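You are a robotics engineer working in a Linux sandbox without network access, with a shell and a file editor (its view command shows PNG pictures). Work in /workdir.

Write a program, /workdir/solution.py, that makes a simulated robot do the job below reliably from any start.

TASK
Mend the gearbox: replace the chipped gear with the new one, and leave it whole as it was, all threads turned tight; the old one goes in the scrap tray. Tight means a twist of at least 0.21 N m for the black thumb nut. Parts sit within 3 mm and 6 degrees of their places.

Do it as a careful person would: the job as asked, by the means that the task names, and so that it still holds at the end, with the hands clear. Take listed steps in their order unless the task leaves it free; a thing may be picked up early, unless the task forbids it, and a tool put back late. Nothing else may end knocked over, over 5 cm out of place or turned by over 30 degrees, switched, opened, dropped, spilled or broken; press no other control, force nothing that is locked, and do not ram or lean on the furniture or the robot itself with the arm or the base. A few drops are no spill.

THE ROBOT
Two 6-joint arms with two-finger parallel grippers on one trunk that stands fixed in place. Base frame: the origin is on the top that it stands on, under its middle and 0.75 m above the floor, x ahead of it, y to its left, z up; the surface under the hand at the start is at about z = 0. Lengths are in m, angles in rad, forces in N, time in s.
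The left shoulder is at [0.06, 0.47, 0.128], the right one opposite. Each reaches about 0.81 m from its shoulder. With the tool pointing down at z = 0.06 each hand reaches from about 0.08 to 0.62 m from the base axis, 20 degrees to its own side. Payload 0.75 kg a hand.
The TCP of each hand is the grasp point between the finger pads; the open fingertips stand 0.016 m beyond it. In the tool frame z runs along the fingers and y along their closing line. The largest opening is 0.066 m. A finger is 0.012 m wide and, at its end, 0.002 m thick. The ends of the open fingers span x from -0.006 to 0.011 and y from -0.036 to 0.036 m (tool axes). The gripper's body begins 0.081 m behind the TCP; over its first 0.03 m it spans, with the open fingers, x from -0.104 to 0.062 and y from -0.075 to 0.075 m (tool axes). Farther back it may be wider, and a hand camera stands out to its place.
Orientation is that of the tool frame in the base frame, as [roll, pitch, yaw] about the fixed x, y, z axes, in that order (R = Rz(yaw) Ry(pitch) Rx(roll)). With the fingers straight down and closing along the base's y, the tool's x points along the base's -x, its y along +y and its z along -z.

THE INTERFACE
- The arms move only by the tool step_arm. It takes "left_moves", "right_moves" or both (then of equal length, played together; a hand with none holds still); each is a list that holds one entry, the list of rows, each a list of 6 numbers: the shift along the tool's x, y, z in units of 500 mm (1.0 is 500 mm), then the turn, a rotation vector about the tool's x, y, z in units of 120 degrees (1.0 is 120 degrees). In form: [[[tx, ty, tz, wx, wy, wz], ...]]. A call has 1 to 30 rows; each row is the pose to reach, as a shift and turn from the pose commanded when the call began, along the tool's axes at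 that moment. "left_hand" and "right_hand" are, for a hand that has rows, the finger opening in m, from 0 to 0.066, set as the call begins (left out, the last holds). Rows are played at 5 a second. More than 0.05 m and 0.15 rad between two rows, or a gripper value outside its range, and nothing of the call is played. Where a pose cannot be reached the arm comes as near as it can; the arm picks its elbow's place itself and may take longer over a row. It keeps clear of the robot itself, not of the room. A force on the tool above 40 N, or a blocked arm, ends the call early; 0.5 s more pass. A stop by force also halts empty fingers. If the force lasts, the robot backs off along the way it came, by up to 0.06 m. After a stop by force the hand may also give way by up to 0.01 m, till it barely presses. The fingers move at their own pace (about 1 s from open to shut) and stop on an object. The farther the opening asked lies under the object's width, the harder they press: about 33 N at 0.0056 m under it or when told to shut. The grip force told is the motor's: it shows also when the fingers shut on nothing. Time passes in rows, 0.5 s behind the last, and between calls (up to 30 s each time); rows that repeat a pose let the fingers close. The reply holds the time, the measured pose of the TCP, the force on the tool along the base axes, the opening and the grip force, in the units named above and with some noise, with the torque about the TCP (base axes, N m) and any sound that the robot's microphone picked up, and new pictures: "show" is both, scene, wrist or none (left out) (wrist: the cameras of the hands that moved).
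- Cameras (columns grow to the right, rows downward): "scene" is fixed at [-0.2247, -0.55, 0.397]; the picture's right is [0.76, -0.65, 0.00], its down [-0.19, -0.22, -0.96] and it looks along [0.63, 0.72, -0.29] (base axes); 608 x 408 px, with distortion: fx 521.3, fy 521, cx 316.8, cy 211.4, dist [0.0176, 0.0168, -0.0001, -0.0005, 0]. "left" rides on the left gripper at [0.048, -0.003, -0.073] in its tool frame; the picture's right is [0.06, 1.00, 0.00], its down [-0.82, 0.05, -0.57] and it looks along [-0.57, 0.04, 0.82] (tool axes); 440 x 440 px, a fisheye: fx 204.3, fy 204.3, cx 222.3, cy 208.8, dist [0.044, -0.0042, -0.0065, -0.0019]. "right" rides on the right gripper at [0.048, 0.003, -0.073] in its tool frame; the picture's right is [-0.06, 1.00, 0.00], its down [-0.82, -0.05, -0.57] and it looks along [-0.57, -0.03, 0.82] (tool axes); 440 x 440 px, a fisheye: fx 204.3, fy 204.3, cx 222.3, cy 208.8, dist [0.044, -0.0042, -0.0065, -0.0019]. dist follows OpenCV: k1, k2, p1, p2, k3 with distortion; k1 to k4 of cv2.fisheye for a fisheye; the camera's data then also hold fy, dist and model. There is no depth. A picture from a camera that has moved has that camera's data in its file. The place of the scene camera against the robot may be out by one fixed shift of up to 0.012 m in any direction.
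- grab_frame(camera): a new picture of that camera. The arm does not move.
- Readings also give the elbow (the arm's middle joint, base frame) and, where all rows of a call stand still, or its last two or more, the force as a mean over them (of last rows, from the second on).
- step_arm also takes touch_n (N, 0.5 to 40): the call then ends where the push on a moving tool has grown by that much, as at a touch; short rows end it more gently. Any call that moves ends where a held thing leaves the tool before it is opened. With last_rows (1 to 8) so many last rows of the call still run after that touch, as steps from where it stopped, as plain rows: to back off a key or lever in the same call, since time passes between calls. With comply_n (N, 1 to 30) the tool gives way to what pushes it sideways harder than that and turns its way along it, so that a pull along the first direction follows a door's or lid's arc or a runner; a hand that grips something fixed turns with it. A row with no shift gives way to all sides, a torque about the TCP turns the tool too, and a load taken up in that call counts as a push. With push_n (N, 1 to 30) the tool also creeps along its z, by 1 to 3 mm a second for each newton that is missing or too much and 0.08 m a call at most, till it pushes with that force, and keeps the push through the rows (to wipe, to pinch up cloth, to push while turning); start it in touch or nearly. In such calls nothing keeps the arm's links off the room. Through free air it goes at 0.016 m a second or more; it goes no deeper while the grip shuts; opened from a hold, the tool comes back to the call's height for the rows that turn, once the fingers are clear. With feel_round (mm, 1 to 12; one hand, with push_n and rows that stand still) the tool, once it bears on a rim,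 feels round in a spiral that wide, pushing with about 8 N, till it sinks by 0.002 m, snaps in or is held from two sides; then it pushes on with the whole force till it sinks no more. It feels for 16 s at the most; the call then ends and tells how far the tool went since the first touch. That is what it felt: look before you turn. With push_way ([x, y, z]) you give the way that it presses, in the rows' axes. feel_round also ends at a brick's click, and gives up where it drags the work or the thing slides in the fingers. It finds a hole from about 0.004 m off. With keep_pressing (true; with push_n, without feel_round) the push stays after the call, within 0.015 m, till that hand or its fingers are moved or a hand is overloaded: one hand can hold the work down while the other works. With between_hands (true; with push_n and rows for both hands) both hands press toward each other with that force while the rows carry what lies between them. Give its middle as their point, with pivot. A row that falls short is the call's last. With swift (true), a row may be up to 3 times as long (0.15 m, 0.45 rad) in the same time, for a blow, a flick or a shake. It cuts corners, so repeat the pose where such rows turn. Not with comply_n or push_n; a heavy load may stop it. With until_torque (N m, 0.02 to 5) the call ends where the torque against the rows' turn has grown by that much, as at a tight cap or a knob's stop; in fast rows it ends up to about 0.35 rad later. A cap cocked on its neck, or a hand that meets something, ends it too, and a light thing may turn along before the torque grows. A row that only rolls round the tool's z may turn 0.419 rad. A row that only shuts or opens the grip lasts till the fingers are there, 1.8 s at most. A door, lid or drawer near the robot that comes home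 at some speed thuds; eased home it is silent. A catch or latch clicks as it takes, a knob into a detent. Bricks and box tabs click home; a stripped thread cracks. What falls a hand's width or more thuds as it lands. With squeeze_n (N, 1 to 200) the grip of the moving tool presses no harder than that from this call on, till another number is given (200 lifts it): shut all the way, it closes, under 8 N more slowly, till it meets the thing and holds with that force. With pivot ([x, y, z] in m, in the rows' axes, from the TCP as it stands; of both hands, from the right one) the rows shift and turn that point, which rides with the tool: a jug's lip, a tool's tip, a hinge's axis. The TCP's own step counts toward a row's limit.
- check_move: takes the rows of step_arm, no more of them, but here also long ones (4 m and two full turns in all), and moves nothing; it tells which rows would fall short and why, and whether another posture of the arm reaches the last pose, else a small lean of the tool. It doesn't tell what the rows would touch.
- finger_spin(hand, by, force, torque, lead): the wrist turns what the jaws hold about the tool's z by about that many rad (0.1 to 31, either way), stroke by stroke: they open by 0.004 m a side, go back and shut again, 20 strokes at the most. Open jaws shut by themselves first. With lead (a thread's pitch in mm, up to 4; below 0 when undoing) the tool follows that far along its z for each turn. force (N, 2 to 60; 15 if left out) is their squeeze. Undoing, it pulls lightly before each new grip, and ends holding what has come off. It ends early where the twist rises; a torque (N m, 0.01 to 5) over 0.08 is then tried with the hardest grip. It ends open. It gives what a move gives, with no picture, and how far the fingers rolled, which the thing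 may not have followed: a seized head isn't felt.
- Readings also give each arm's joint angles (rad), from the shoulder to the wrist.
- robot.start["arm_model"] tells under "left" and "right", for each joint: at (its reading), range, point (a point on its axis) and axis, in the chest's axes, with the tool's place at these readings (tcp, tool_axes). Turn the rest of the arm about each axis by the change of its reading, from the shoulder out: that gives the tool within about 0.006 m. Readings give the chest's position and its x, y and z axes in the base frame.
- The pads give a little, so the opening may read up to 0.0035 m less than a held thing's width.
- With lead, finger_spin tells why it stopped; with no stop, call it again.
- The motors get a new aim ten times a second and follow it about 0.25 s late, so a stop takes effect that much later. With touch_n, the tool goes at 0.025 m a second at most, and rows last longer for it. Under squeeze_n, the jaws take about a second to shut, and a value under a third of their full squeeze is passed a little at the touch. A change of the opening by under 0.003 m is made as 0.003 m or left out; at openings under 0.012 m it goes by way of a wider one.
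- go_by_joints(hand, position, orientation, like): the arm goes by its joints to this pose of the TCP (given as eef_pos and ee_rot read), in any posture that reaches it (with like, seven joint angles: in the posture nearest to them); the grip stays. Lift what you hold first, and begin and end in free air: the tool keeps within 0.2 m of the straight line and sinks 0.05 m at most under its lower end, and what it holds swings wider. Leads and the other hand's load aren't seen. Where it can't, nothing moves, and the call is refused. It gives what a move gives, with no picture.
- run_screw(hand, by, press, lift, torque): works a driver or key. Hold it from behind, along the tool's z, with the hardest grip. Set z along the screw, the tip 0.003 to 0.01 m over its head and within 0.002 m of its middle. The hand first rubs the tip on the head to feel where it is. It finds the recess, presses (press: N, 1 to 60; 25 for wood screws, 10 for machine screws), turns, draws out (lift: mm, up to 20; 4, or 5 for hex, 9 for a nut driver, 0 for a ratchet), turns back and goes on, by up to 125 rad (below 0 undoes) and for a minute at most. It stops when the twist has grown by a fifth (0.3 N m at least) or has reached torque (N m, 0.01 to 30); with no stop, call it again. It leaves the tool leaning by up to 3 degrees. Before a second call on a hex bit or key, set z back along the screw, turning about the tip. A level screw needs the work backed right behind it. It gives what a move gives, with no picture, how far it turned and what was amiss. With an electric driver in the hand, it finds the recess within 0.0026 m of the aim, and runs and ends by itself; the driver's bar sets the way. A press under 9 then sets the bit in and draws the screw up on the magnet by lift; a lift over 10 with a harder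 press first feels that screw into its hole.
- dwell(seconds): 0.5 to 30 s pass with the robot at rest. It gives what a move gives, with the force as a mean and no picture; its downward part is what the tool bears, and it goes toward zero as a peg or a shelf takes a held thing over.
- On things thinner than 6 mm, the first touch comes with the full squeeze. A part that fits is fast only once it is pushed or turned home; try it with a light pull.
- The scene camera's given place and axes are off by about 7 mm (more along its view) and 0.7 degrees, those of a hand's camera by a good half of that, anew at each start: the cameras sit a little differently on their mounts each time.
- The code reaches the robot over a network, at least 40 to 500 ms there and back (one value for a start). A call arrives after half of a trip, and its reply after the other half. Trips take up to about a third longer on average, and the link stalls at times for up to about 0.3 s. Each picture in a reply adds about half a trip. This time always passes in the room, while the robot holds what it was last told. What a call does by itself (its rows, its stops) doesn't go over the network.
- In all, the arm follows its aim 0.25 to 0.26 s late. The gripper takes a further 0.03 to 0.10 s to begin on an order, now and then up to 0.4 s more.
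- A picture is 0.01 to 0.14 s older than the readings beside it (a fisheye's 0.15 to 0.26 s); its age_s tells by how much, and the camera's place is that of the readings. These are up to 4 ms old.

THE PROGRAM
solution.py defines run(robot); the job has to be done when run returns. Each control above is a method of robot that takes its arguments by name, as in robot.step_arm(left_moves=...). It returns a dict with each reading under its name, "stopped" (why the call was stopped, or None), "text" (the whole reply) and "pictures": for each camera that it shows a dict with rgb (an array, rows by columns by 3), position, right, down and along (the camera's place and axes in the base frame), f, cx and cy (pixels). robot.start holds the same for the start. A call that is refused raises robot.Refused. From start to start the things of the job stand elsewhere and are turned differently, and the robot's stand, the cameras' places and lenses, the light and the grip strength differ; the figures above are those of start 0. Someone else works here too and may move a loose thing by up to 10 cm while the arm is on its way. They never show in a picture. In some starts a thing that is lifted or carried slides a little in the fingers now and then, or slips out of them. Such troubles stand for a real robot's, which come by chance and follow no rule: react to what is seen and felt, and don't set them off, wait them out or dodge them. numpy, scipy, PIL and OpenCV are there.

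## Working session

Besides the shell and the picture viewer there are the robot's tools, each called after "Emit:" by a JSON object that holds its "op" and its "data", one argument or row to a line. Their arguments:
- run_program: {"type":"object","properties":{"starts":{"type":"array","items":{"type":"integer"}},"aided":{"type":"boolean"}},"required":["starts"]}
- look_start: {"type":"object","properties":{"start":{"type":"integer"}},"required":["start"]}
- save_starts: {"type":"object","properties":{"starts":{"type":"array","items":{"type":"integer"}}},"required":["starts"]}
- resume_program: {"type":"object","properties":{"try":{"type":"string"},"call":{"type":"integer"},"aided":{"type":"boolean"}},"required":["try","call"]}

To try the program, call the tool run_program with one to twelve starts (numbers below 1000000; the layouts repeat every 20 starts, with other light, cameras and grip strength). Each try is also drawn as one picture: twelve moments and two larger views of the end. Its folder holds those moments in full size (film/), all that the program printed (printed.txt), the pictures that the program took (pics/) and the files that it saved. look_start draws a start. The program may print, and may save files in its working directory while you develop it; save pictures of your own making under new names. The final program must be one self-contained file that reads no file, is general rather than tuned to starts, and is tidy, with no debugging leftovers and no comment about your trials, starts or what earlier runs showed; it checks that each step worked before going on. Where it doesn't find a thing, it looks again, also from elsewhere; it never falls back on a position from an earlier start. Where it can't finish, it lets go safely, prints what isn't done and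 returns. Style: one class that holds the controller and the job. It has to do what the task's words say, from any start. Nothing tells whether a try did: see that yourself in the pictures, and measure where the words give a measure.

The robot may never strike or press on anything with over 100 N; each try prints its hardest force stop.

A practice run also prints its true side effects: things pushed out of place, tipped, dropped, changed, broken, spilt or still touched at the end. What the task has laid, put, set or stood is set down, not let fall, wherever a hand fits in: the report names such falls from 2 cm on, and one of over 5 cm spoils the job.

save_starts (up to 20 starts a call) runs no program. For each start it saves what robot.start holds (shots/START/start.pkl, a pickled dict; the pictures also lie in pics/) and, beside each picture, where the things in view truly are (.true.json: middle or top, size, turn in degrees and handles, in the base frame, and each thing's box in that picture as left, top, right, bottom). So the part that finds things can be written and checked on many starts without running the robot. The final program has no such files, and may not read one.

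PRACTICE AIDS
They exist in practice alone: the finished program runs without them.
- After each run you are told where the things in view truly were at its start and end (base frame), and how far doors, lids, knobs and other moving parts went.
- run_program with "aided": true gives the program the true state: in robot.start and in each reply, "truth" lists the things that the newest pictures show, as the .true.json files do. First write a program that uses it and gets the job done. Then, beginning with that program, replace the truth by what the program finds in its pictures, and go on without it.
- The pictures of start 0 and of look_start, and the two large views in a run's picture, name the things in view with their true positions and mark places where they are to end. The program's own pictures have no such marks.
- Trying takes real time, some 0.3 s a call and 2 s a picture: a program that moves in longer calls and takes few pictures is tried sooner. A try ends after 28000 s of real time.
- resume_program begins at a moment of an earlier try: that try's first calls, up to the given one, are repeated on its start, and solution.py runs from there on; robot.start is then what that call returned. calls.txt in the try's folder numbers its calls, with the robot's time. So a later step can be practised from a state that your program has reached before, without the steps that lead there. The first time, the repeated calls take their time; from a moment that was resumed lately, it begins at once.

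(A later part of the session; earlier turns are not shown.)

View /workdir/v/a.png

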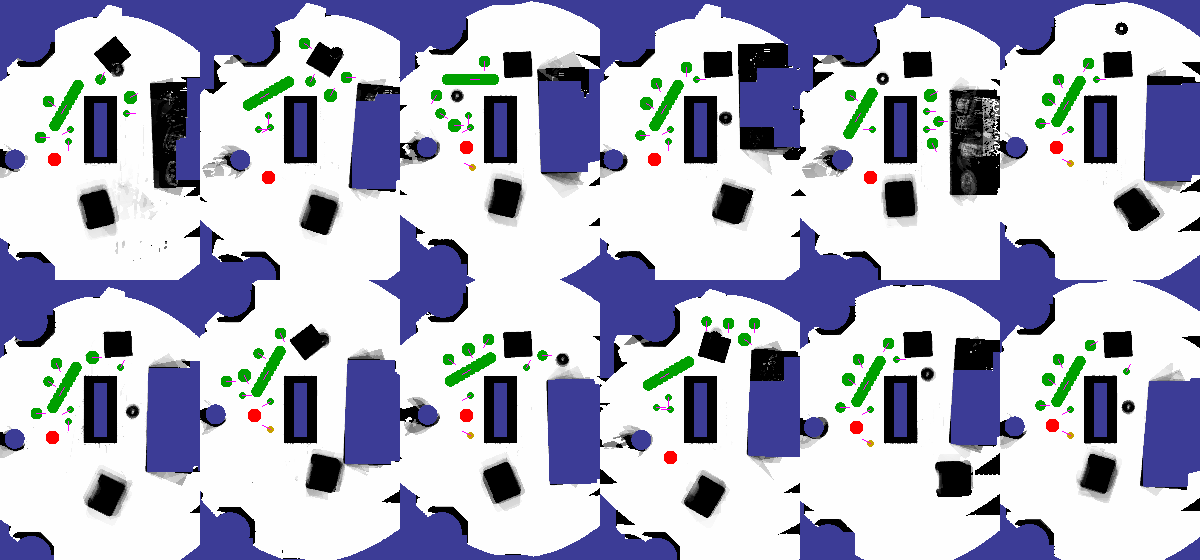

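```bash
cd /workdir; ls; ls src; cat build.sh; wc -l src/*
```

```text
__pycache__
a1.py
a10.py
a11.py
a12.py
a2.py
a3.py
a4.py
a5.py
a6.py
a7.py
a8.py
a9.py
ba.py
build.sh
dev.py
exp.py
job.py
kin.py
lg.sh
lin.pkl
mont.py
off.py
pics
plot.py
pnp.pkl
runs
shots
show.py
solution.py
src
start0
tr.py
v
vis.py
10_geometry.py
20_vision.py
30_parts.py
50_control.py
55_calibration.py
60_planning.py
65_finding.py
70_handling.py
80_job.py
cd /workdir; cat src/*.py > job.py; python3 -c "import job"
  133 src/10_geometry.py
  310 src/20_vision.py
  212 src/30_parts.py
  185 src/50_control.py
   94 src/55_calibration.py
   71 src/60_planning.py
   67 src/65_finding.py
  188 src/70_handling.py
   70 src/80_job.py
 1330 total
```

```bash
cd /workdir; cat src/0*.py src/10*.py src/20*.py
```

```text
"""Mends the gearbox with the hand cameras as the only measuring tools.

The gearbox serves as the calibration target for both arms, and all poses are kept in its
frame (the "room"): origin on the table under its middle, y along the end plate, z up.
"""
from types import SimpleNamespace as Record

import cv2
import numpy as np
from numpy.linalg import inv, norm
from scipy.spatial.transform import Rotation

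# ---------------------------------------------------------------- geometry


def rot(vector):
    return cv2.Rodrigues(np.asarray(vector, float))[0]


def rotvec(matrix):
    return Rotation.from_matrix(matrix).as_rotvec()


def frame(position=(0, 0, 0), axes=np.eye(3)):
    pose = np.eye(4)
    pose[:3, :3], pose[:3, 3] = axes, position
    return pose


def twist(x):
    return frame(x[:3], rot(x[3:]))


def level(position, yaw=0.0):
    return frame(position, rot([0, 0, yaw]))


def downward(position, yaw):
    """Tool pose with the fingers down and the camera facing along the heading yaw."""
    return level(position, yaw) @ np.diag([-1.0, 1.0, -1.0, 1.0])


def above(pose, height):
    return frame([0, 0, height]) @ pose


def heading(tool):
    return np.arctan2(-tool[0, 1], tool[1, 1])


def yaw_of(pose):
    return np.arctan2(pose[1, 0] - pose[0, 1], pose[0, 0] + pose[1, 1])


def wrap(angle, period=2 * np.pi):
    return (angle + period / 2) % period - period / 2


def apply(pose, points):
    return np.asarray(points) @ pose[:3, :3].T + pose[:3, 3]


def difference(goal, pose):
    return np.r_[goal[:3, 3] - pose[:3, 3], rotvec(goal[:3, :3] @ pose[:3, :3].T)]


def unit(vectors):
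    return vectors / (norm(vectors, axis=-1, keepdims=True) + 1e-12)


# ---------------------------------------------------------------- arm kinematics

JOINTS = [0, 1, 3, 4, 5, 6]
DEAD_BAND = np.array([2.5, 16, 6, 0.7, 2.5, 3]) * 1e-3
# Expected size of an arm's errors: joint zeros, sag, and a small twist of each link.
ERROR_SIZE = np.r_[0.06, [0.025] * 5, [0.015] * 6,
                   0.03, 0.03, 0.001, [0.004] * 3, ([0.0008] * 3 + [0.005] * 3) * 5]


def chain(arm, q, errors=None):
    """Tool pose, joint Jacobian and link frames: as read, or in the room with the errors."""
    pose, links = np.eye(4), []
    if errors is not None:
        q = q + errors[:6] + errors[6:12] * chain(arm, q)[1][2]
        pose = arm.stand
    for j in range(6):
        pose = pose @ frame(arm.points[j])
        if errors is not None:
            pose = pose @ twist(errors[12 + 6 * j:18 + 6 * j])
        links.append(pose)
        turn = rot(arm.axes[j] * (q[j] - arm.zero[j]))
        pose = pose @ frame(-turn @ arm.points[j], turn)
    pose, links = pose @ arm.tool, np.array(links)
    axes = np.einsum("jab,jb->ja", links[:, :3, :3], arm.axes)
    return pose, np.vstack([np.cross(axes, pose[:3, 3] - links[:, :3, 3]).T, axes.T]), links


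def joints_for(arm, goal, q, errors=None):
    """Joint angles near q that come closest to the goal, and what they miss it by."""
    for _ in range(25):
        pose, jacobian, _ = chain(arm, q, errors)
        miss = difference(goal, pose)
        if norm(miss) < 2e-5:
            break
        step = np.linalg.solve(jacobian.T @ jacobian + 1e-6 * np.eye(6), jacobian.T @ miss)
        q = np.clip(q + step * min(1, 0.5 / np.abs(step).max()), *arm.limits)
    return q, norm(miss)


def fit_errors(arm):
    """The arm's errors that best explain where its camera was seen to be."""
    errors = arm.errors
    for _ in range(2):
        matrix, vector = np.diag(ERROR_SIZE ** -2), -errors / ERROR_SIZE ** 2
        for q, camera, weight in arm.sightings:
            tool, jacobian, links = chain(arm, q, errors)
            expected = tool @ arm.mount
            joints = jacobian.copy()
            joints[:3] += np.cross(jacobian[3:].T, expected[:3, 3] - tool[:3, 3]).T
            slopes = [joints, joints * jacobian[2]]
            for link in links:
                axes = link[:3, :3]
                lever = np.cross(axes.T, expected[:3, 3] - link[:3, 3]).T
                slopes.append(np.block([[axes, lever], [np.zeros((3, 3)), axes]]))
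            slopes = np.hstack(slopes)
            miss = difference(camera, expected)
            weight = weight / (1 + (miss @ weight @ miss / 60 if len(arm.sightings) > 10 else 0))
            matrix = matrix + slopes.T @ weight @ slopes
            vector = vector + slopes.T @ weight @ miss
        errors = errors + np.linalg.solve(matrix, vector)
    return errors


# ---------------------------------------------------------------- pictures and solids

WOOD, BLUE, GREY, STEEL, BLACK, UNSEEN = range(6)
TINT = np.array([-0.7, 0.5, -0.15, -0.1, -0.1, 0.0])
LIGHTNESS = np.array([1.0, 0.6, 1.0, 1.0, -0.3, 0.0])
EDGE_INSET = np.array([0.0, 0.47, 0.4, 0.0, -0.06, 0.0])


def make_view(picture):
    """A picture with its lens, and as cues each pixel's blueness, lightness and greenness."""
    rgb = picture["rgb"].astype(np.float32)
    smooth = cv2.GaussianBlur(rgb, (0, 0), 0.7) + 12
    red, green, blue = cv2.split(np.log(smooth))
    axes = Rotation.from_matrix(np.c_[picture["right"], picture["down"], picture["along"]])
    return Record(rgb=rgb, read=frame(picture["position"], axes.as_matrix()),
                  cues=np.dstack([blue - red, np.log(smooth.mean(2)), green - (red + blue) / 2]),
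                  focal=np.array([picture["f"], picture["fy"]]), dist=picture["dist"],
                  centre=np.array([picture["cx"], picture["cy"]]))


def stretch(view, angle):
    k, a = view.dist, np.minimum(angle * angle, 1.9)
    return 1 + a * (k[0] + a * (k[1] + a * (k[2] + a * k[3])))


def project(view, points):
    """Fisheye pixels of points in the camera's frame."""
    radius = np.hypot(points[..., 0], points[..., 1]) + 1e-12
    angle = np.arctan2(radius, points[..., 2])
    scale = angle * stretch(view, angle) / radius
    return view.centre + view.focal * points[..., :2] * scale[..., None]


def in_picture(view, pixels):
    size = np.array(view.rgb.shape[1::-1])
    inside = ((pixels > 4) & (pixels < size - 5)).all(-1)
    return inside & (norm((pixels - view.centre) / view.focal, axis=-1) < 1.05)


def sample(image, pixels):
    return cv2.remap(image, pixels.astype(np.float32), None, cv2.INTER_LINEAR)


def ring(radius, count=32):
    angles = np.arange(count) * 2 * np.pi / count
    return radius * np.c_[np.cos(angles), np.sin(angles)]


def oblong(x, y):
    return np.array([[x, y], [-x, y], [-x, -y], [x, -y]])


def bevelled(corners, cut):
    before, after = (unit(np.roll(corners, s, 0) - corners) * cut for s in (1, -1))
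    return np.stack([corners + before, corners + after], 1).reshape(-1, 2)


def prism(corners, bottom, top, kind):
    count = len(corners)
    return np.c_[corners, np.full(count, bottom)], np.c_[corners, np.full(count, top)], kind


def moved(solids, pose):
    return [(apply(pose, low), apply(pose, high), kind) for low, high, kind in solids]


def faces(solid):
    """Outward normals and offsets of a convex prism's sides, bottom and top."""
    low, high, _ = solid
    k = len(low) // 3
    caps = [np.cross(rim[k] - rim[0], rim[2 * k] - rim[0]) for rim in (low, high)]
    normals = unit(np.vstack([np.cross(np.roll(low, -1, 0) - low, high - low)] + caps))
    anchors = np.vstack([low, low[0], high[0]])
    normals *= np.sign(((anchors - (low + high).mean(0) / 2) * normals).sum(1))[:, None]
    return normals, (normals * anchors).sum(1)


def first_hit(solids, eye, rays):
    """Index of the solid that each ray from the eye meets first, or -1."""
    depth, which = np.full(len(rays), np.inf), np.full(len(rays), -1)
    for index, solid in enumerate(solids):
        corners = np.vstack(solid[:2]) - eye
        middle = corners.mean(0)
        size = ((corners - middle) ** 2).sum(1).max()
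        near = np.flatnonzero(middle @ middle - (rays @ middle) ** 2 < size)
        normals, offsets = faces(solid)
        slope = rays[near] @ normals.T
        reach = (offsets - normals @ eye) / np.where(slope == 0, 1e-12, slope)
        enter = np.where(slope < 0, reach, 0).max(1)
        hit = (enter < np.where(slope >= 0, reach, np.inf).min(1)) & (enter < depth[near])
        depth[near[hit]], which[near[hit]] = enter[hit], index
    return which


def contour(solid, eye, spacing=0.012):
    """Points on a solid's outline (of steel: of its top), with tangents and outward ways."""
    low, high, kind = solid
    normals, offsets = faces(solid)
    facing = normals @ eye > offsets
    side = facing[:-2]
    top, bottom, upright = side != facing[-1], side != facing[-2], side != np.roll(side, 1)
    middle = (low + high).mean(0) / 2
    if kind == STEEL:
        top, bottom, upright, middle = side | True, side & False, side & False, high.mean(0)
    begins = np.vstack([high[top], low[bottom], low[upright]])
    ends = np.vstack([np.roll(high, -1, 0)[top], np.roll(low, -1, 0)[bottom], high[upright]])
    spans = norm(unit(begins - eye) - unit(ends - eye), axis=1) + 1e-9
    marks = np.arange(spacing / 2, spans.sum(), spacing)
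    edge = np.searchsorted(np.cumsum(spans), marks)
    along = (ends - begins)[edge]
    points = ends[edge] - along * ((np.cumsum(spans)[edge] - marks) / spans[edge])[:, None]
    outward = unit(np.cross(along, points - eye))
    return points, unit(along), outward * np.sign(((points - middle) * outward).sum(1))[:, None]


def pixel_normals(view, camera, points, tangents, outward):
    pixels, along, out = (project(view, apply(inv(camera), points + 1e-4 * way))
                          for way in (0, tangents, outward))
    normals = unit((along - pixels)[:, ::-1] * [1, -1])
    return pixels, normals * np.sign((normals * (out - pixels)).sum(1))[:, None]


def edge_sites(view, camera, solids, others=()):
    """Where the solids' outlines should show, and which change of tint or light marks them."""
    eye = camera[:3, 3]
    owners = [i for i, solid in enumerate(solids) if solid[2] != UNSEEN]
    outlines = [contour(solids[i], eye) for i in owners]
    points, tangents, outward = (np.vstack(column) for column in zip(*outlines))
    owner = np.repeat(owners, [len(outline[0]) for outline in outlines])
    scene = list(solids) + list(others) + moved(view.fingers, camera)
    rays = np.vstack([unit(points - eye) + outward * k for k in (-0.01, -0.001, 0.001, 0.01)])
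    hits = first_hit(scene, eye, unit(rays)).reshape(4, -1)
    deep, inner, outer, far = np.array([solid[2] for solid in scene] + [WOOD])[hits]
    pixels, normals = pixel_normals(view, camera, points, tangents, outward)
    dark = (inner == BLACK) | (outer == BLACK)
    change = np.c_[TINT[outer] - TINT[inner], dark * (LIGHTNESS[outer] - LIGHTNESS[inner])]
    good = ((hits[1] == owner) & (deep == inner) & (far == outer) & (outer != UNSEEN)
            & in_picture(view, pixels) & (norm(change, axis=1) > 0.3))
    return points[good], pixels[good], normals[good], unit(change[good]), EDGE_INSET[inner[good]]


def find_edges(view, pixels, normals, change, reach):
    """How far along each normal the expected change lies, and whether it is there at all."""
    steps = np.arange(-reach - 1.5, reach + 1.51, 0.5)
    cues = sample(view.cues, pixels[:, None] + normals[:, None] * steps[:, None])
    profile = (cues[..., :2] * change[:, None]).sum(2)
    rise, steps = profile[:, 6:] - profile[:, :-6], steps[3:-3]
    best = (np.minimum(rise, 0.5 + 0.1 * rise) * (1 - 0.4 * (steps / reach) ** 2)).argmax(1)
    shift, found = steps[best], rise[np.arange(len(best)), best] > 0.12
    if reach > 3:
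        return shift, found
    steps = np.arange(-2.5, 2.51, 0.25)
    rgb = sample(view.rgb, pixels[:, None] + normals[:, None] * (shift[:, None] + steps)[..., None])
    sign = np.sign(change)
    profile = np.where(sign[:, 1:] != 0, rgb.mean(2) * sign[:, 1:],
                       (rgb[..., 2] - rgb[..., 0]) * sign[:, :1])
    rise = np.diff(profile, axis=1)
    rise = np.maximum(rise - 0.3 * rise.max(1, keepdims=True), 0) + 1e-9
    return shift + rise @ (steps[1:] - 0.125) / rise.sum(1), found


def track(view, camera, sites, reaches, hold=None):
    """Fits the camera's pose in a thing's frame to the edges that sites(camera) expects.

    hold gives the standard deviations with which the thing keeps its first pose, in its own axes.
    """
    first = camera
    stiffness = np.diag(np.full(6, 1e-6) if hold is None else 0.5 / np.square(hold))
    damping = np.diag([1e5] * 3 + [10.0] * 3)
    for reach in reaches:
        points, pixels, normals, change, inset = sites(camera)
        count = len(points)
        if count < 20:
            return Record(camera=first, share=0.0, count=count)
        shift, found = find_edges(view, pixels, normals, change, reach)
        seen = (pixels + normals * (shift + inset)[:, None])[found]
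        points, normals = points[found], normals[found]
        for round_ in range(8):
            local = apply(inv(camera), points)
            pixels = project(view, local)
            miss = ((seen - pixels) * normals).sum(1)
            slopes = np.stack([((project(view, local + 1e-6 * way) - pixels) * normals).sum(1) * 1e6
                               for way in camera[:3, :3]], 1)
            slopes = np.c_[slopes, np.cross(points, slopes)]
            scale = max(0.5, 0.5 * reach * 0.75 ** round_)
            weights = (1 + (miss / scale) ** 2) ** (-1 if round_ < 4 or reach < 3 else -2)
            information = slopes.T @ (slopes * weights[:, None])
            strayed = difference(first @ inv(camera), np.eye(4))
            step = np.linalg.solve(information + stiffness + damping,
                                   slopes.T @ (weights * miss) - stiffness @ strayed)
            camera = inv(twist(step)) @ camera
    return Record(camera=camera, share=(np.abs(miss) < 1).sum() / count, count=count,
                  information=information, points=points, miss=miss)


# ---------------------------------------------------------------- the hand

TIP = 0.016


def finger_solids(gap):
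    """Hulls of the fingers in the tool's frame, a little oversize."""
    solids = []
    for side in (-1, 1):
        def section(x0, x1, inner, outer, z):
            y0, y1 = side * (gap / 2 + inner), side * (gap / 2 + outer)
            return np.array([[x0, y0, z], [x1, y0, z], [x1, y1, z], [x0, y1, z]])
        waist = section(-0.02, 0.0195, 0.003, 0.024, -0.03)
        solids += [(section(-0.002, 0.0095, -0.001, 0.003, TIP + 0.001), waist, UNSEEN),
                   (section(-0.02, 0.021, 0.003, 0.043, -0.028),
                    section(-0.03, 0.026, 0.005, 0.043, -0.07), UNSEEN)]
    return solids + [prism(oblong(0.07, 0.08) - [0.04, 0], -0.12, -0.062, UNSEEN)]


def finger_sites(view, mount, gap):
    """The back, end and inner edge of both fingers, dark against what lies behind."""
    edges = (([17.7, 22.0, -30], [8.52, 2.24, 15.97], [1, 1, 1], np.linspace(0.03, 0.9, 22)),
             ([8.52, 0.08, 15.97], [-1.03, -0.04, 15.75], [0, -1, 0], np.linspace(0.2, 0.85, 6)),
             ([-1.03, -0.04, 15.75], [-25.3, 6.74, -50], [0, -1, 0], np.linspace(0.04, 1, 30)))
    rows = []
    for side in (np.array([1, -1, 1]), np.ones(3)):
        for begin, end, outward, shares in edges:
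            begin, end = ((np.array(p) / 1000 + [0, gap / 2, 0]) * side for p in (begin, end))
            rows += [(begin + (end - begin) * s, unit(end - begin), outward * side) for s in shares]
    points, tangents, outward = (np.array(column) for column in zip(*rows))
    pixels, normals = pixel_normals(view, mount, points, tangents, outward)
    return points, pixels, normals, np.tile([0.0, 1.0], (len(rows), 1)), np.zeros(len(rows))


def open_pixels(view, solids):
    """Mask of the picture without what the solids, given in the camera's frame, cover."""
    grid = np.dstack(np.meshgrid(*map(np.arange, view.rgb.shape[1::-1])))
    mask = in_picture(view, grid).astype(np.uint8)
    for low, high, _ in solids:
        quads = np.stack([low, np.roll(low, 1, 0), np.roll(high, 1, 0), high], 1)
        for face in [low, high, *quads]:
            if face[:, 2].min() > 0:
                rim = np.linspace(face, np.roll(face, -1, 0), 8, axis=1).reshape(-1, 3)
                cv2.fillPoly(mask, [np.rint(project(view, rim)).astype(np.int32)], 0)
    return mask


# ---------------------------------------------------------------- the table from above

CELL = 0.004
CELLS = np.dstack(np.meshgrid(np.arange(-0.48, 0.6, CELL), np.arange(-0.72, 0.72, CELL)))


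def from_above(view, height, hidden_by=()):
    """Per cell: blueness and greenness against the wood, and how steeply it is seen, if at all."""
    points = np.dstack([CELLS, np.full(CELLS.shape[:2], height)])
    pixels = project(view, apply(inv(view.camera), points))
    mask = open_pixels(view, view.fingers + view.load + moved(hidden_by, inv(view.camera)))
    steepness = unit(view.camera[:3, 3] - points)[..., 2]
    steepness *= (sample(mask, pixels) > 0) & (steepness > 0.5)
    cues = sample(view.cues, pixels)[..., ::2]
    shown = cues[steepness > 0]
    cues -= np.median(shown[shown[:, 0] <= np.percentile(shown[:, 0], 70)], axis=0)
    return cues[..., 0], cues[..., 1], steepness


def looks_wooden(blueness, greenness):
    return (blueness > -0.45) & (blueness < 0.3) & (np.abs(greenness) < 0.11)


def at_cells(chart, points):
    column, row = np.moveaxis(np.rint((points - CELLS[0, 0]) / CELL).astype(int), -1, 0)
    return chart[row.clip(0, chart.shape[0] - 1), column.clip(0, chart.shape[1] - 1)]


def disc(centre, radius):
    return norm(CELLS - centre[:2], axis=2) < radius


def distances(blocked):
    return CELL * cv2.distanceTransform((~blocked).astype(np.uint8), cv2.DIST_L2, 5)


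def opened(mask, size):
    kernel = np.ones((2 * int(size / CELL / 2) + 1,) * 2)
    return cv2.morphologyEx(mask.astype(np.uint8), cv2.MORPH_OPEN, kernel) > 0


def find_tray(view):
    """Pose of the red tray with its long side along y, or None unless it shows whole."""
    blueness, greenness, steepness = from_above(view, 0.026)
    red = opened((greenness < -0.2) & (blueness < 0.35) & (steepness > 0), 0.012)
    for outline in cv2.findContours(red.astype(np.uint8), cv2.RETR_EXTERNAL, cv2.CHAIN_APPROX_NONE)[0]:
        centre, sides, angle = cv2.minAreaRect(outline)
        if np.abs(np.sort(sides) * CELL - [0.112, 0.142]).max() < 0.018:
            return level([*(CELLS[0, 0] + np.array(centre) * CELL), 0.004],
                         np.radians(angle + 90 * (sides[0] > sides[1])))
    return None


def find_base(view):
    """Rough pose of the gearbox from its blue base."""
    blueness, _, steepness = from_above(view, 0.012)
    blueness = np.where(steepness > 0, np.clip(blueness, 0, 1.2), 0.4).astype(np.float32)
    grid = np.dstack(np.meshgrid(*[np.arange(-45, 46) * CELL] * 2))
    options = []
    for yaw in np.radians(np.arange(-88, 89, 4)):
        outside = (np.abs(grid @ rot([0, 0, yaw])[:2, :2]) - [0.065, 0.135]).max(2)
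        zones = [(outside > low) & (outside <= high) for low, high in ((-1, 0), (-0.02, 0), (0, 0.025))]
        kernel = sum(weight * zone / zone.sum() for weight, zone in zip((0.5, 1, -1.3), zones))
        _, score, _, (column, row) = cv2.minMaxLoc(cv2.filter2D(blueness, -1, kernel))
        options.append((score, level([*CELLS[row, column], 0], yaw)))
    return max(options, key=lambda option: option[0])[1]

cat: 'src/0*.py': No such file or directory
```

```bash
cd /workdir; cat src/30*.py src/50*.py
```

```text
# ---------------------------------------------------------------- the gearbox

SHAFT_Y, STUD_Y = 0.022, 0.092
SHAFT_TOP, STUD_TOP = 0.113, 0.123
GEAR_HEIGHT = 0.0128
LAYER = [0.0362 + 0.0131 * k for k in range(5)]
PLATE_Z, NUT_Z = 0.101, 0.111
THREAD_PITCH, THREAD_LENGTH = 0.00125, 0.0072
BASE = (0.065, 0.1347)
HOUSING = np.array([[46.4, 50], [20.5, 109.7], [-20.5, 109.7], [-46.4, 50],
                    [-50.2, -54.7], [-20.3, -109.7], [20.3, -109.7], [50.2, -54.7]]) / 1000


def fixed_solids():
    """What stays in place: base, housing, bolts, posts, shafts and the three lowest gears."""
    solids = [prism(oblong(*BASE), 0.0009, 0.0104, BLUE),
              prism(bevelled(HOUSING, 0.003), 0.0104, 0.0316, GREY)]
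    solids += [prism(ring(0.0073, 12) + at, 0.0104, 0.0152, GREY) for at in oblong(0.05, 0.12)]
    for y, radius, top in ((-SHAFT_Y, 0.031, LAYER[1]), (SHAFT_Y, 0.022, LAYER[2])):
        solids.append(prism(ring(radius, 16) + [0, y], 0.0316, top, UNSEEN))
    for side in (-1, 1):
        for y, radius, top in ((STUD_Y, 0.0105, PLATE_Z), (STUD_Y, 0.0045, STUD_TOP),
                               (SHAFT_Y, 0.0075, SHAFT_TOP)):
            solids.append(prism(ring(radius, 12) + [0, side * y], 0.0316, top, UNSEEN))
    return solids


def floor_at(spot):
    """Height of the housing, the base or the table at a spot."""
    if cv2.pointPolygonTest(HOUSING.astype(np.float32), (float(spot[0]), float(spot[1])), False) > 0:
        return 0.0316
    return 0.0104 if (np.abs(spot) < BASE).all() else 0.0


def circle_marks(radius, z, count, y=0.0):
    """Marks are points on a part's upper edges, each followed by its edge's direction."""
    around = ring(1, count)
    return np.c_[radius * around + [0, y], np.full(count, z), -around[:, 1], around[:, 0], np.zeros(count)]


def line_marks(begin, end, z, count):
    points = np.linspace([*begin, z], [*end, z], count)
    return np.c_[points, np.tile(unit(points[-1] - points[0]), (count, 1))]


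def make_part(name, sort, y, z, radius, height, solids, marks, teeth=0):
    """A loose part; its frame lies in the middle of its underside."""
    return Record(name=name, sort=sort, seat=frame([0, y, z]), pose=frame([0, y, z]), radius=radius,
                  height=height, solids=solids, marks=np.vstack(marks), teeth=teeth, fitted=True,
                  pin_top=STUD_TOP if z >= PLATE_Z else SHAFT_TOP, least_score=0.36 if teeth else 0.45)


def make_gear(name, teeth, side, layer, hub=False):
    """A gear of module 2 mm, with a tooth on its x axis."""
    pitch = 0.001 * teeth
    solids = [prism(ring(pitch + 0.002), 0, GEAR_HEIGHT, UNSEEN)]
    tooth = np.vstack([line_marks([pitch - 0.0013, 0.00105 * s], [pitch + 0.0003, 0.00055 * s],
                                  GEAR_HEIGHT, 2) for s in (-1, 1)]
                      + [circle_marks(pitch - 0.0025, GEAR_HEIGHT, 2 * teeth)[1]])
    marks = [(tooth.reshape(-1, 3) @ rot([0, 0, 2 * np.pi * k / teeth])).reshape(-1, 6)
             for k in range(teeth)]
    marks.append(circle_marks(0.0082, 0.025 if hub else GEAR_HEIGHT, 48))
    if hub:
        solids.append(prism(ring(0.0135), GEAR_HEIGHT, 0.025, UNSEEN))
        marks.append(circle_marks(0.0133, 0.025, 36))
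    return make_part(name, "gear", side * SHAFT_Y, LAYER[layer], pitch + 0.002, GEAR_HEIGHT,
                     solids, marks, teeth)


def make_nut(name, side):
    solids = [prism(ring(0.0136), 0.0064, 0.0144, BLACK), prism(ring(0.008), 0, 0.0064, UNSEEN)]
    marks = [circle_marks(0.01315, 0.0144, 48), circle_marks(0.0041, 0.0144, 24)]
    return make_part(name, "nut", side * STUD_Y, NUT_Z, 0.0137, 0.0144, solids, marks)


def make_plate():
    solids = [prism(bevelled(oblong(x, y), 0.004), 0, 0.01, STEEL)
              for x, y in ((0.0232, 0.0452), (0.0151, 0.1079))]
    edges = np.array([[[23, 2], [23, 41]], [[15, 48], [15, 104]], [[2, 108], [11, 108]]]) / 1000
    marks = [line_marks(*(edge * signs), 0.01, count)
             for signs in oblong(1, 1) for edge, count in zip(edges, (8, 10, 5))]
    marks += [circle_marks(radius, 0.01, count, side * y) for side in (-1, 1)
              for radius, count, y in ((0.0078, 28, SHAFT_Y), (0.0045, 14, STUD_Y))]
    return make_part("end plate", "plate", 0, PLATE_Z, 0.0233, 0.01, solids, marks)


def make_collar():
    return make_part("bronze collar", "collar", -SHAFT_Y, LAYER[4], 0.013, 0.012,
                     [prism(ring(0.013), 0, 0.012, UNSEEN)],
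                     [circle_marks(0.0124, 0.012, 40), circle_marks(0.008, 0.012, 32)])


def make_parts():
    """The parts in the order in which they come off, the chipped gear last."""
    return [make_nut("left thumb nut", 1), make_nut("right thumb nut", -1),
            make_plate(), make_collar(),
            make_gear("hub gear", 25, 1, 3, hub=True),
            make_gear("nineteen-tooth gear", 19, -1, 3),
            make_gear("left twenty-two-tooth gear", 22, 1, 2),
            make_gear("right twenty-two-tooth gear", 22, -1, 2),
            make_gear("chipped gear", 25, -1, 1)]


def footprint(part):
    """Discs (x, y, radius) that cover the part in its own frame."""
    spots = np.linspace(-0.092, 0.092, 9) if part.sort == "plate" else [0]
    return np.array([[0, y, part.radius] for y in spots])


def cells_under(part, margin):
    return np.any([disc(apply(part.pose, [x, y, 0]), radius + margin)
                   for x, y, radius in footprint(part)], axis=0)


# ---------------------------------------------------------------- finding loose parts
# The shiny parts turn from white to black in the hand's shadow, so they are matched by the
# direction of their edges alone, as a complex number with twice the edge's angle.

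# Spreads of a pose: shifts along x, y, z and turns about x, y.
LYING = [0.004, 0.004, 0.0008, 0.005, 0.005]
LYING_ASKEW = [0.004, 0.004, 0.004, 0.13, 0.13]
SEATED = [0.0008, 0.0008, 0.0008, 0.01, 0.01]
HELD = [0.0015, 0.0006, 0.0007, 0.012, 0.015]
HELD_ASKEW = [0.005, 0.001, 0.004, 0.03, 0.2]


def edge_fields(view):
    """The picture's edge directions, once blurred and once sharp."""
    logs = np.log(cv2.GaussianBlur(view.rgb, (0, 0), 0.6) + 12)
    logs += 1.5 * (logs - logs.mean(2, keepdims=True))
    dx, dy = (cv2.Scharr(logs, -1, 1 - k, k) / 32 for k in (0, 1))
    energy = (dx * dx + dy * dy).sum(2)
    scale = view.open / (energy + cv2.GaussianBlur(energy, (0, 0), 1.5) + 0.006)
    sharp = np.dstack([(dy * dy - dx * dx).sum(2), (-2 * dx * dy).sum(2)]) * 1.5 * scale[..., None]
    return cv2.GaussianBlur(sharp, (0, 0), 1.8), sharp


def mark_pixels(view, marks, poses):
    """Pixels and doubled directions of the marks for each of many poses."""
    poses = (inv(view.camera) @ poses).astype(np.float32)
    points = np.vstack([marks[:, :3], marks[:, :3] + 5e-4 * marks[:, 3:]]).astype(np.float32)
    pixels = project(view, points @ poses[:, :3, :3].transpose(0, 2, 1) + poses[:, None, :3, 3])
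    pixels, ahead = np.split(pixels, 2, axis=1)
    x, y = np.moveaxis(unit(ahead - pixels), -1, 0)
    return pixels, np.dstack([x * x - y * y, 2 * x * y])


def edge_scores(view, field, marks, poses):
    scores = []
    for batch in np.array_split(poses, len(poses) // 2000 + 1):
        pixels, directions = mark_pixels(view, marks, batch)
        scores.append((sample(field, pixels) * directions).sum(2).mean(1))
    return np.concatenate(scores)


def varied(part, pose, steps, axes=np.eye(3)):
    """The pose shifted, and turned about the part's top, by each step along the given axes."""
    top = apply(pose, [0, 0, part.height])
    turns = Rotation.from_rotvec(steps[:, 3:] @ axes.T).as_matrix()
    moves = np.tile(np.eye(4), (len(steps), 1, 1))
    moves[:, :3, :3], moves[:, :3, 3] = turns, top - turns @ top + steps[:, :3] @ axes.T
    return moves @ pose


def climb(view, part, guess, spread, axes, random):
    """Narrows a cloud of poses down on the best one, first in the blurred field."""
    mean, scatter = np.zeros(6), np.diag(spread)
    for field in view.fields:
        for _ in range(8):
            steps = mean + random.normal(size=(300, len(scatter))) @ scatter
            scores = edge_scores(view, field, part.marks, varied(part, guess, steps, axes))
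            best = steps[np.argsort(0.004 * ((steps / spread) ** 2).sum(1) - scores)[:30]]
            mean, scatter = best.mean(0), (best - mean) / np.sqrt(30)
        scatter = np.diag(np.minimum(spread, [0.0007] * 3 + [0.04, 0.04, 0.03]))
    pose = varied(part, guess, mean[None], axes)
    shown = sample(view.open, mark_pixels(view, part.marks, pose)[0]).mean()
    return Record(pose=pose[0], score=edge_scores(view, field, part.marks, pose)[0] / max(shown, 0.6))


def match(view, part, guess, *spreads, axes=np.eye(3)):
    """The part's pose near the guess and its score. A wider spread must score clearly better."""
    random, options = np.random.default_rng(0), []
    pitch = 2 * np.pi / part.teeth if part.teeth else 0
    for rank, spread in enumerate(spreads):
        spread = np.r_[spread, 0.03 if part.sort == "plate" else pitch / 4 + 1e-6]
        for share in (0, 0.25, 0.5, -0.25):
            found = climb(view, part, guess @ level([0, 0, 0], share * pitch), spread, axes, random)
            options.append((found.score - 0.06 * rank, found))
    return max(options, key=lambda option: option[0])[1]


def scan(view, part, allowed):
    """The likeliest poses of a part that lies on one of the allowed cells."""
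    blueness, greenness, steepness = from_above(view, part.height)
    odd = cv2.blur(1.0 - looks_wooden(blueness, greenness), (7, 7))
    spots = CELLS[allowed & (steepness > 0.68) & (odd > (0.7 if part.sort == "plate" else 0.2))]
    if part.sort == "plate":
        shapes = [level([0, 0, 0], yaw) for yaw in np.arange(0, np.pi, 0.04)]
    else:
        shapes = [level([x, y, 0]) for x, y in oblong(CELL / 4, CELL / 4)]
    if not len(spots):
        return []
    places = np.array([frame([*spot, floor_at(spot) + 0.002]) for spot in spots])
    poses = (places[:, None] @ np.array(shapes)).reshape(-1, 4, 4)
    scores, found = edge_scores(view, view.fields[0], part.marks[::2], poses), []
    for _ in range(3):
        pose = poses[scores.argmax()]
        scores[norm(poses[:, :2, 3] - pose[:2, 3], axis=1) < 0.012] = -1
        found.append(match(view, part, pose, LYING_ASKEW))
    return found


OPEN = 0.066
TRAVEL_Z = 0.17
REACH = ([0.02, 0.13, 0.17, 0.25], [0.595, 0.565, 0.55, 0.5])  # by height, from the shoulder
SWING = 1.9  # how far the wrist is rolled either way
GRIP_POINT = np.array([0.003, 0, TIP + 0.003])  # where a held part's frame lies in the tool's
SHIFT_UNIT, TURN_UNIT = 0.5, np.radians(120)


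class GearboxRepair:
    """The controller of both arms, and the job."""

    def __init__(self, robot):
        self.robot = robot
        self.reply = robot.start
        self.arms = {name: self.make_arm(name) for name in ("left", "right")}
        self.stack = make_parts()
        self.new_gear = make_gear("new gear", 25, -1, 1)
        self.new_gear.fitted, self.new_gear.pose = False, None
        self.fixed_gear = make_gear("fixed gear", 19, 1, 1)
        self.parts = self.stack + [self.new_gear, self.fixed_gear]
        self.bare, self.seen = np.zeros((2, *CELLS.shape[:2]))
        self.active = self.arms["left"]
        self.base = self.tall = self.tray = self.relay = None
        self.read_joints()

    def make_arm(self, name):
        model = self.robot.start["arm_model"][name]
        chest = np.round(self.robot.start["chest position"], 3)
        tool_axes = Rotation.from_matrix(np.transpose(model["tool_axes"])).as_matrix()
        limits = np.array(model["range"])[JOINTS].T + [[0.03], [-0.03]]
        limits[0, 2] = 0.33
        arm = Record(name=name, side=1 if name == "left" else -1, limits=limits,
                     zero=np.array(model["at"])[JOINTS], axes=unit(np.array(model["axis"])[JOINTS]),
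                     points=np.array(model["point"])[JOINTS] + chest,
                     tool=frame(model["tcp"] + chest, tool_axes), stand=np.eye(4),
                     errors=np.zeros(len(ERROR_SIZE)), sightings=[], wind=np.zeros(6),
                     held=None, grip=None)
        arm.mount = inv(arm.tool) @ make_view(self.robot.start["pictures"][name]).read
        return arm

    # ------------------------------------------------------------ readings and moves

    def call(self, control, **arguments):
        self.reply = getattr(self.robot, control)(**arguments)
        self.read_joints()
        return self.reply

    def read_joints(self):
        """The joint and the pose readings are both rounded, so their mean is used."""
        for name, arm in self.arms.items():
            q = np.array(self.reply[name + "_joint angles"])[JOINTS]
            axes = Rotation.from_euler("xyz", self.reply[name + "_ee_rot"]).as_matrix()
            arm.q = (q + joints_for(arm, frame(self.reply[name + "_eef_pos"], axes), q)[0]) / 2

    def gap(self, arm):
        return self.reply[arm.name + "_finger_gap"]

    def grips(self, arm, part):
        return -0.005 < self.gap(arm) - 2 * part.radius < 0.002

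    @staticmethod
    def tool(arm):
        return chain(arm, arm.q, arm.errors)[0]

    def step(self, arm, rows, opening=None, **options):
        """Plays rows in m and rad along the tool's axes; tells whether they ran to their end."""
        rows = np.asarray(rows) / np.repeat([SHIFT_UNIT, TURN_UNIT], 3)
        options[arm.name + "_moves"] = [rows.tolist()]
        if opening is not None:
            options[arm.name + "_hand"] = float(min(opening, OPEN))
        start = arm.q
        stopped = self.call("step_arm", **options)["stopped"]
        wind = np.where(np.abs(arm.q - start) > 0.003, np.sign(arm.q - start) * DEAD_BAND, arm.wind)
        arm.wind = np.zeros(6) if stopped else wind
        if arm.held and ("left the tool" in str(stopped) or not self.grips(arm, arm.held)):
            part, arm.held = arm.held, None
            part.pose = self.tool(arm) @ arm.grip
            raise RuntimeError(f"the {part.name} slipped out of the fingers")
        return not stopped

    def play(self, arm, path, **options):
        """Plays a path of joint angles, leading each joint by its dead band."""
        for begin in range(0, len(path), 30):
            start, rows = arm.q, []
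            origin, wind, aim = inv(chain(arm, start + arm.wind)[0]), arm.wind, start
            for q in path[begin:begin + 30]:
                moves = np.abs(q - aim) > 0.0004 + 0.1 * DEAD_BAND
                wind = np.where(moves, np.sign(q - aim) * DEAD_BAND, wind)
                aim = np.where(moves, q, aim)
                rows.append(difference(origin @ chain(arm, aim + wind)[0], np.eye(4)))
            if not self.step(arm, rows, **options):
                return False
            followed = (arm.q - start) * np.sign(wind) > 0.003
            arm.wind = np.where(followed, wind, np.clip(aim + wind - arm.q, -DEAD_BAND, DEAD_BAND))
        return True

    def line(self, arm, goal, pace=0.02, start=None):
        """Joint path along a straight line, slowing down at its end."""
        q = arm.q if start is None else start
        pose = chain(arm, q, arm.errors)[0]
        shift = goal[:3, 3] - pose[:3, 3]
        swing = self.wrist_turn(arm, goal) - self.wrist_turn(arm, pose)
        lean = rotvec(rot([0, 0, -swing]) @ goal[:3, :3] @ pose[:3, :3].T)
        count = int(max(norm(shift) / pace, (abs(swing) + norm(lean)) / 0.1)) + 1
        shares = np.arange(1.0, count + 1)
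        if norm(shift) / count > 0.006 or abs(swing) > 0.1:
            shares = np.r_[0.3, shares[:-1], count - 0.4, count - 0.1, count]
        path = []
        for share in shares / count:
            axes = rot([0, 0, swing * share]) @ rot(lean * share) @ pose[:3, :3]
            q, _ = joints_for(arm, frame(pose[:3, 3] + shift * share, axes), q, arm.errors)
            path.append(q)
        return path

    @staticmethod
    def shoulder(arm):
        return apply(arm.stand, arm.points[1] + arm.errors[12:15])

    def bearing(self, arm, position):
        """The heading from the arm's shoulder to a position."""
        x, y = (position - self.shoulder(arm)) @ arm.stand[:3, :2]
        return np.arctan2(y, x) + rotvec(arm.stand[:3, :3])[2]

    def wrist_turn(self, arm, pose):
        """The pose's heading, counted so that it never passes the wrist's stop."""
        bearing = self.bearing(arm, pose[:3, 3])
        return bearing + wrap(heading(pose) - bearing)

    def reach(self, arm, pose):
        """How far a tool pose lies beyond the arm's reach; negative if within."""
        return norm((pose[:3, 3] - self.shoulder(arm))[:2]) - np.interp(pose[2, 3], *REACH)

    def move(self, arm, goal, pace=0.02, **options):
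        return self.play(arm, self.line(arm, goal, pace), **options)

    def travel(self, arm, goal, **options):
        """Goes to the goal, if it is far then over the top, with the other arm out of the way."""
        if arm is not self.active:
            self.rest(self.active)
            self.active = arm
        for pace in (0.025, 0.012, 0.006):
            pose, path, stops = self.tool(arm), [], [goal]
            if norm((goal - pose)[:2, 3]) > 0.03 or abs(wrap(heading(goal) - heading(pose))) > 0.3:
                stops[:0] = [above(end, TRAVEL_Z - end[2, 3]) for end in (pose, goal)
                             if end[2, 3] < TRAVEL_Z - 0.012]
            for stop in stops:
                inward = unit((self.shoulder(arm) - stop[:3, 3]) * [1, 1, 0])
                stop = frame(inward * max(0, self.reach(arm, stop))) @ stop
                path += self.line(arm, stop, pace, path[-1] if path else None)
            if self.play(arm, path, **options) and norm((self.tool(arm) - stop)[:3, 3]) < 0.02:
                return
        raise RuntimeError(f"the {arm.name} arm is held up on its way")

    def rest(self, arm):
        self.travel(arm, arm.stand @ downward([0.26, arm.side * 0.45, 0.25], -arm.side * 0.5))

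    def trim(self, arm, goal, point, within, turn_within=0.03, tries=5):
        """Brings a point of the tool onto its goal sideways with the easy-going wrist alone."""
        for _ in range(tries):
            pose, jacobian, _ = chain(arm, arm.q, arm.errors)
            miss = np.r_[(apply(goal, point) - apply(pose, point))[:2], difference(goal, pose)[5]]
            if norm(miss[:2]) < within and abs(miss[2]) < turn_within:
                return
            jacobian[:3] += np.cross(jacobian[3:].T, pose[:3, :3] @ point).T
            step = np.linalg.solve(jacobian[[0, 1, 5], 3:], miss)
            self.play(arm, [arm.q + np.r_[0, 0, 0, np.clip(0.8 * step, -0.03, 0.03)]])

    def rise(self, arm, z):
        """Draws the tool straight up to a height, at a pace that a snag can stop."""
        pose = self.tool(arm)
        for _ in range(3):
            if self.tool(arm)[2, 3] > z - 0.008:
                return
            self.move(arm, above(pose, z - pose[2, 3]), 0.005)
        raise RuntimeError(f"the {arm.name} hand does not come free")

    def press(self, arm, force, turns, **options):
        """Presses straight down for as many rows as there are turns about the vertical."""
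        down = -self.tool(arm)[2, :3]
        self.step(arm, [[0, 0, 0, *(down * turn)] for turn in turns], push_n=force,
                  push_way=down.tolist(), **options)

    def set_fingers(self, arm, opening, **options):
        self.step(arm, np.zeros((1, 6)), opening, **options)
```

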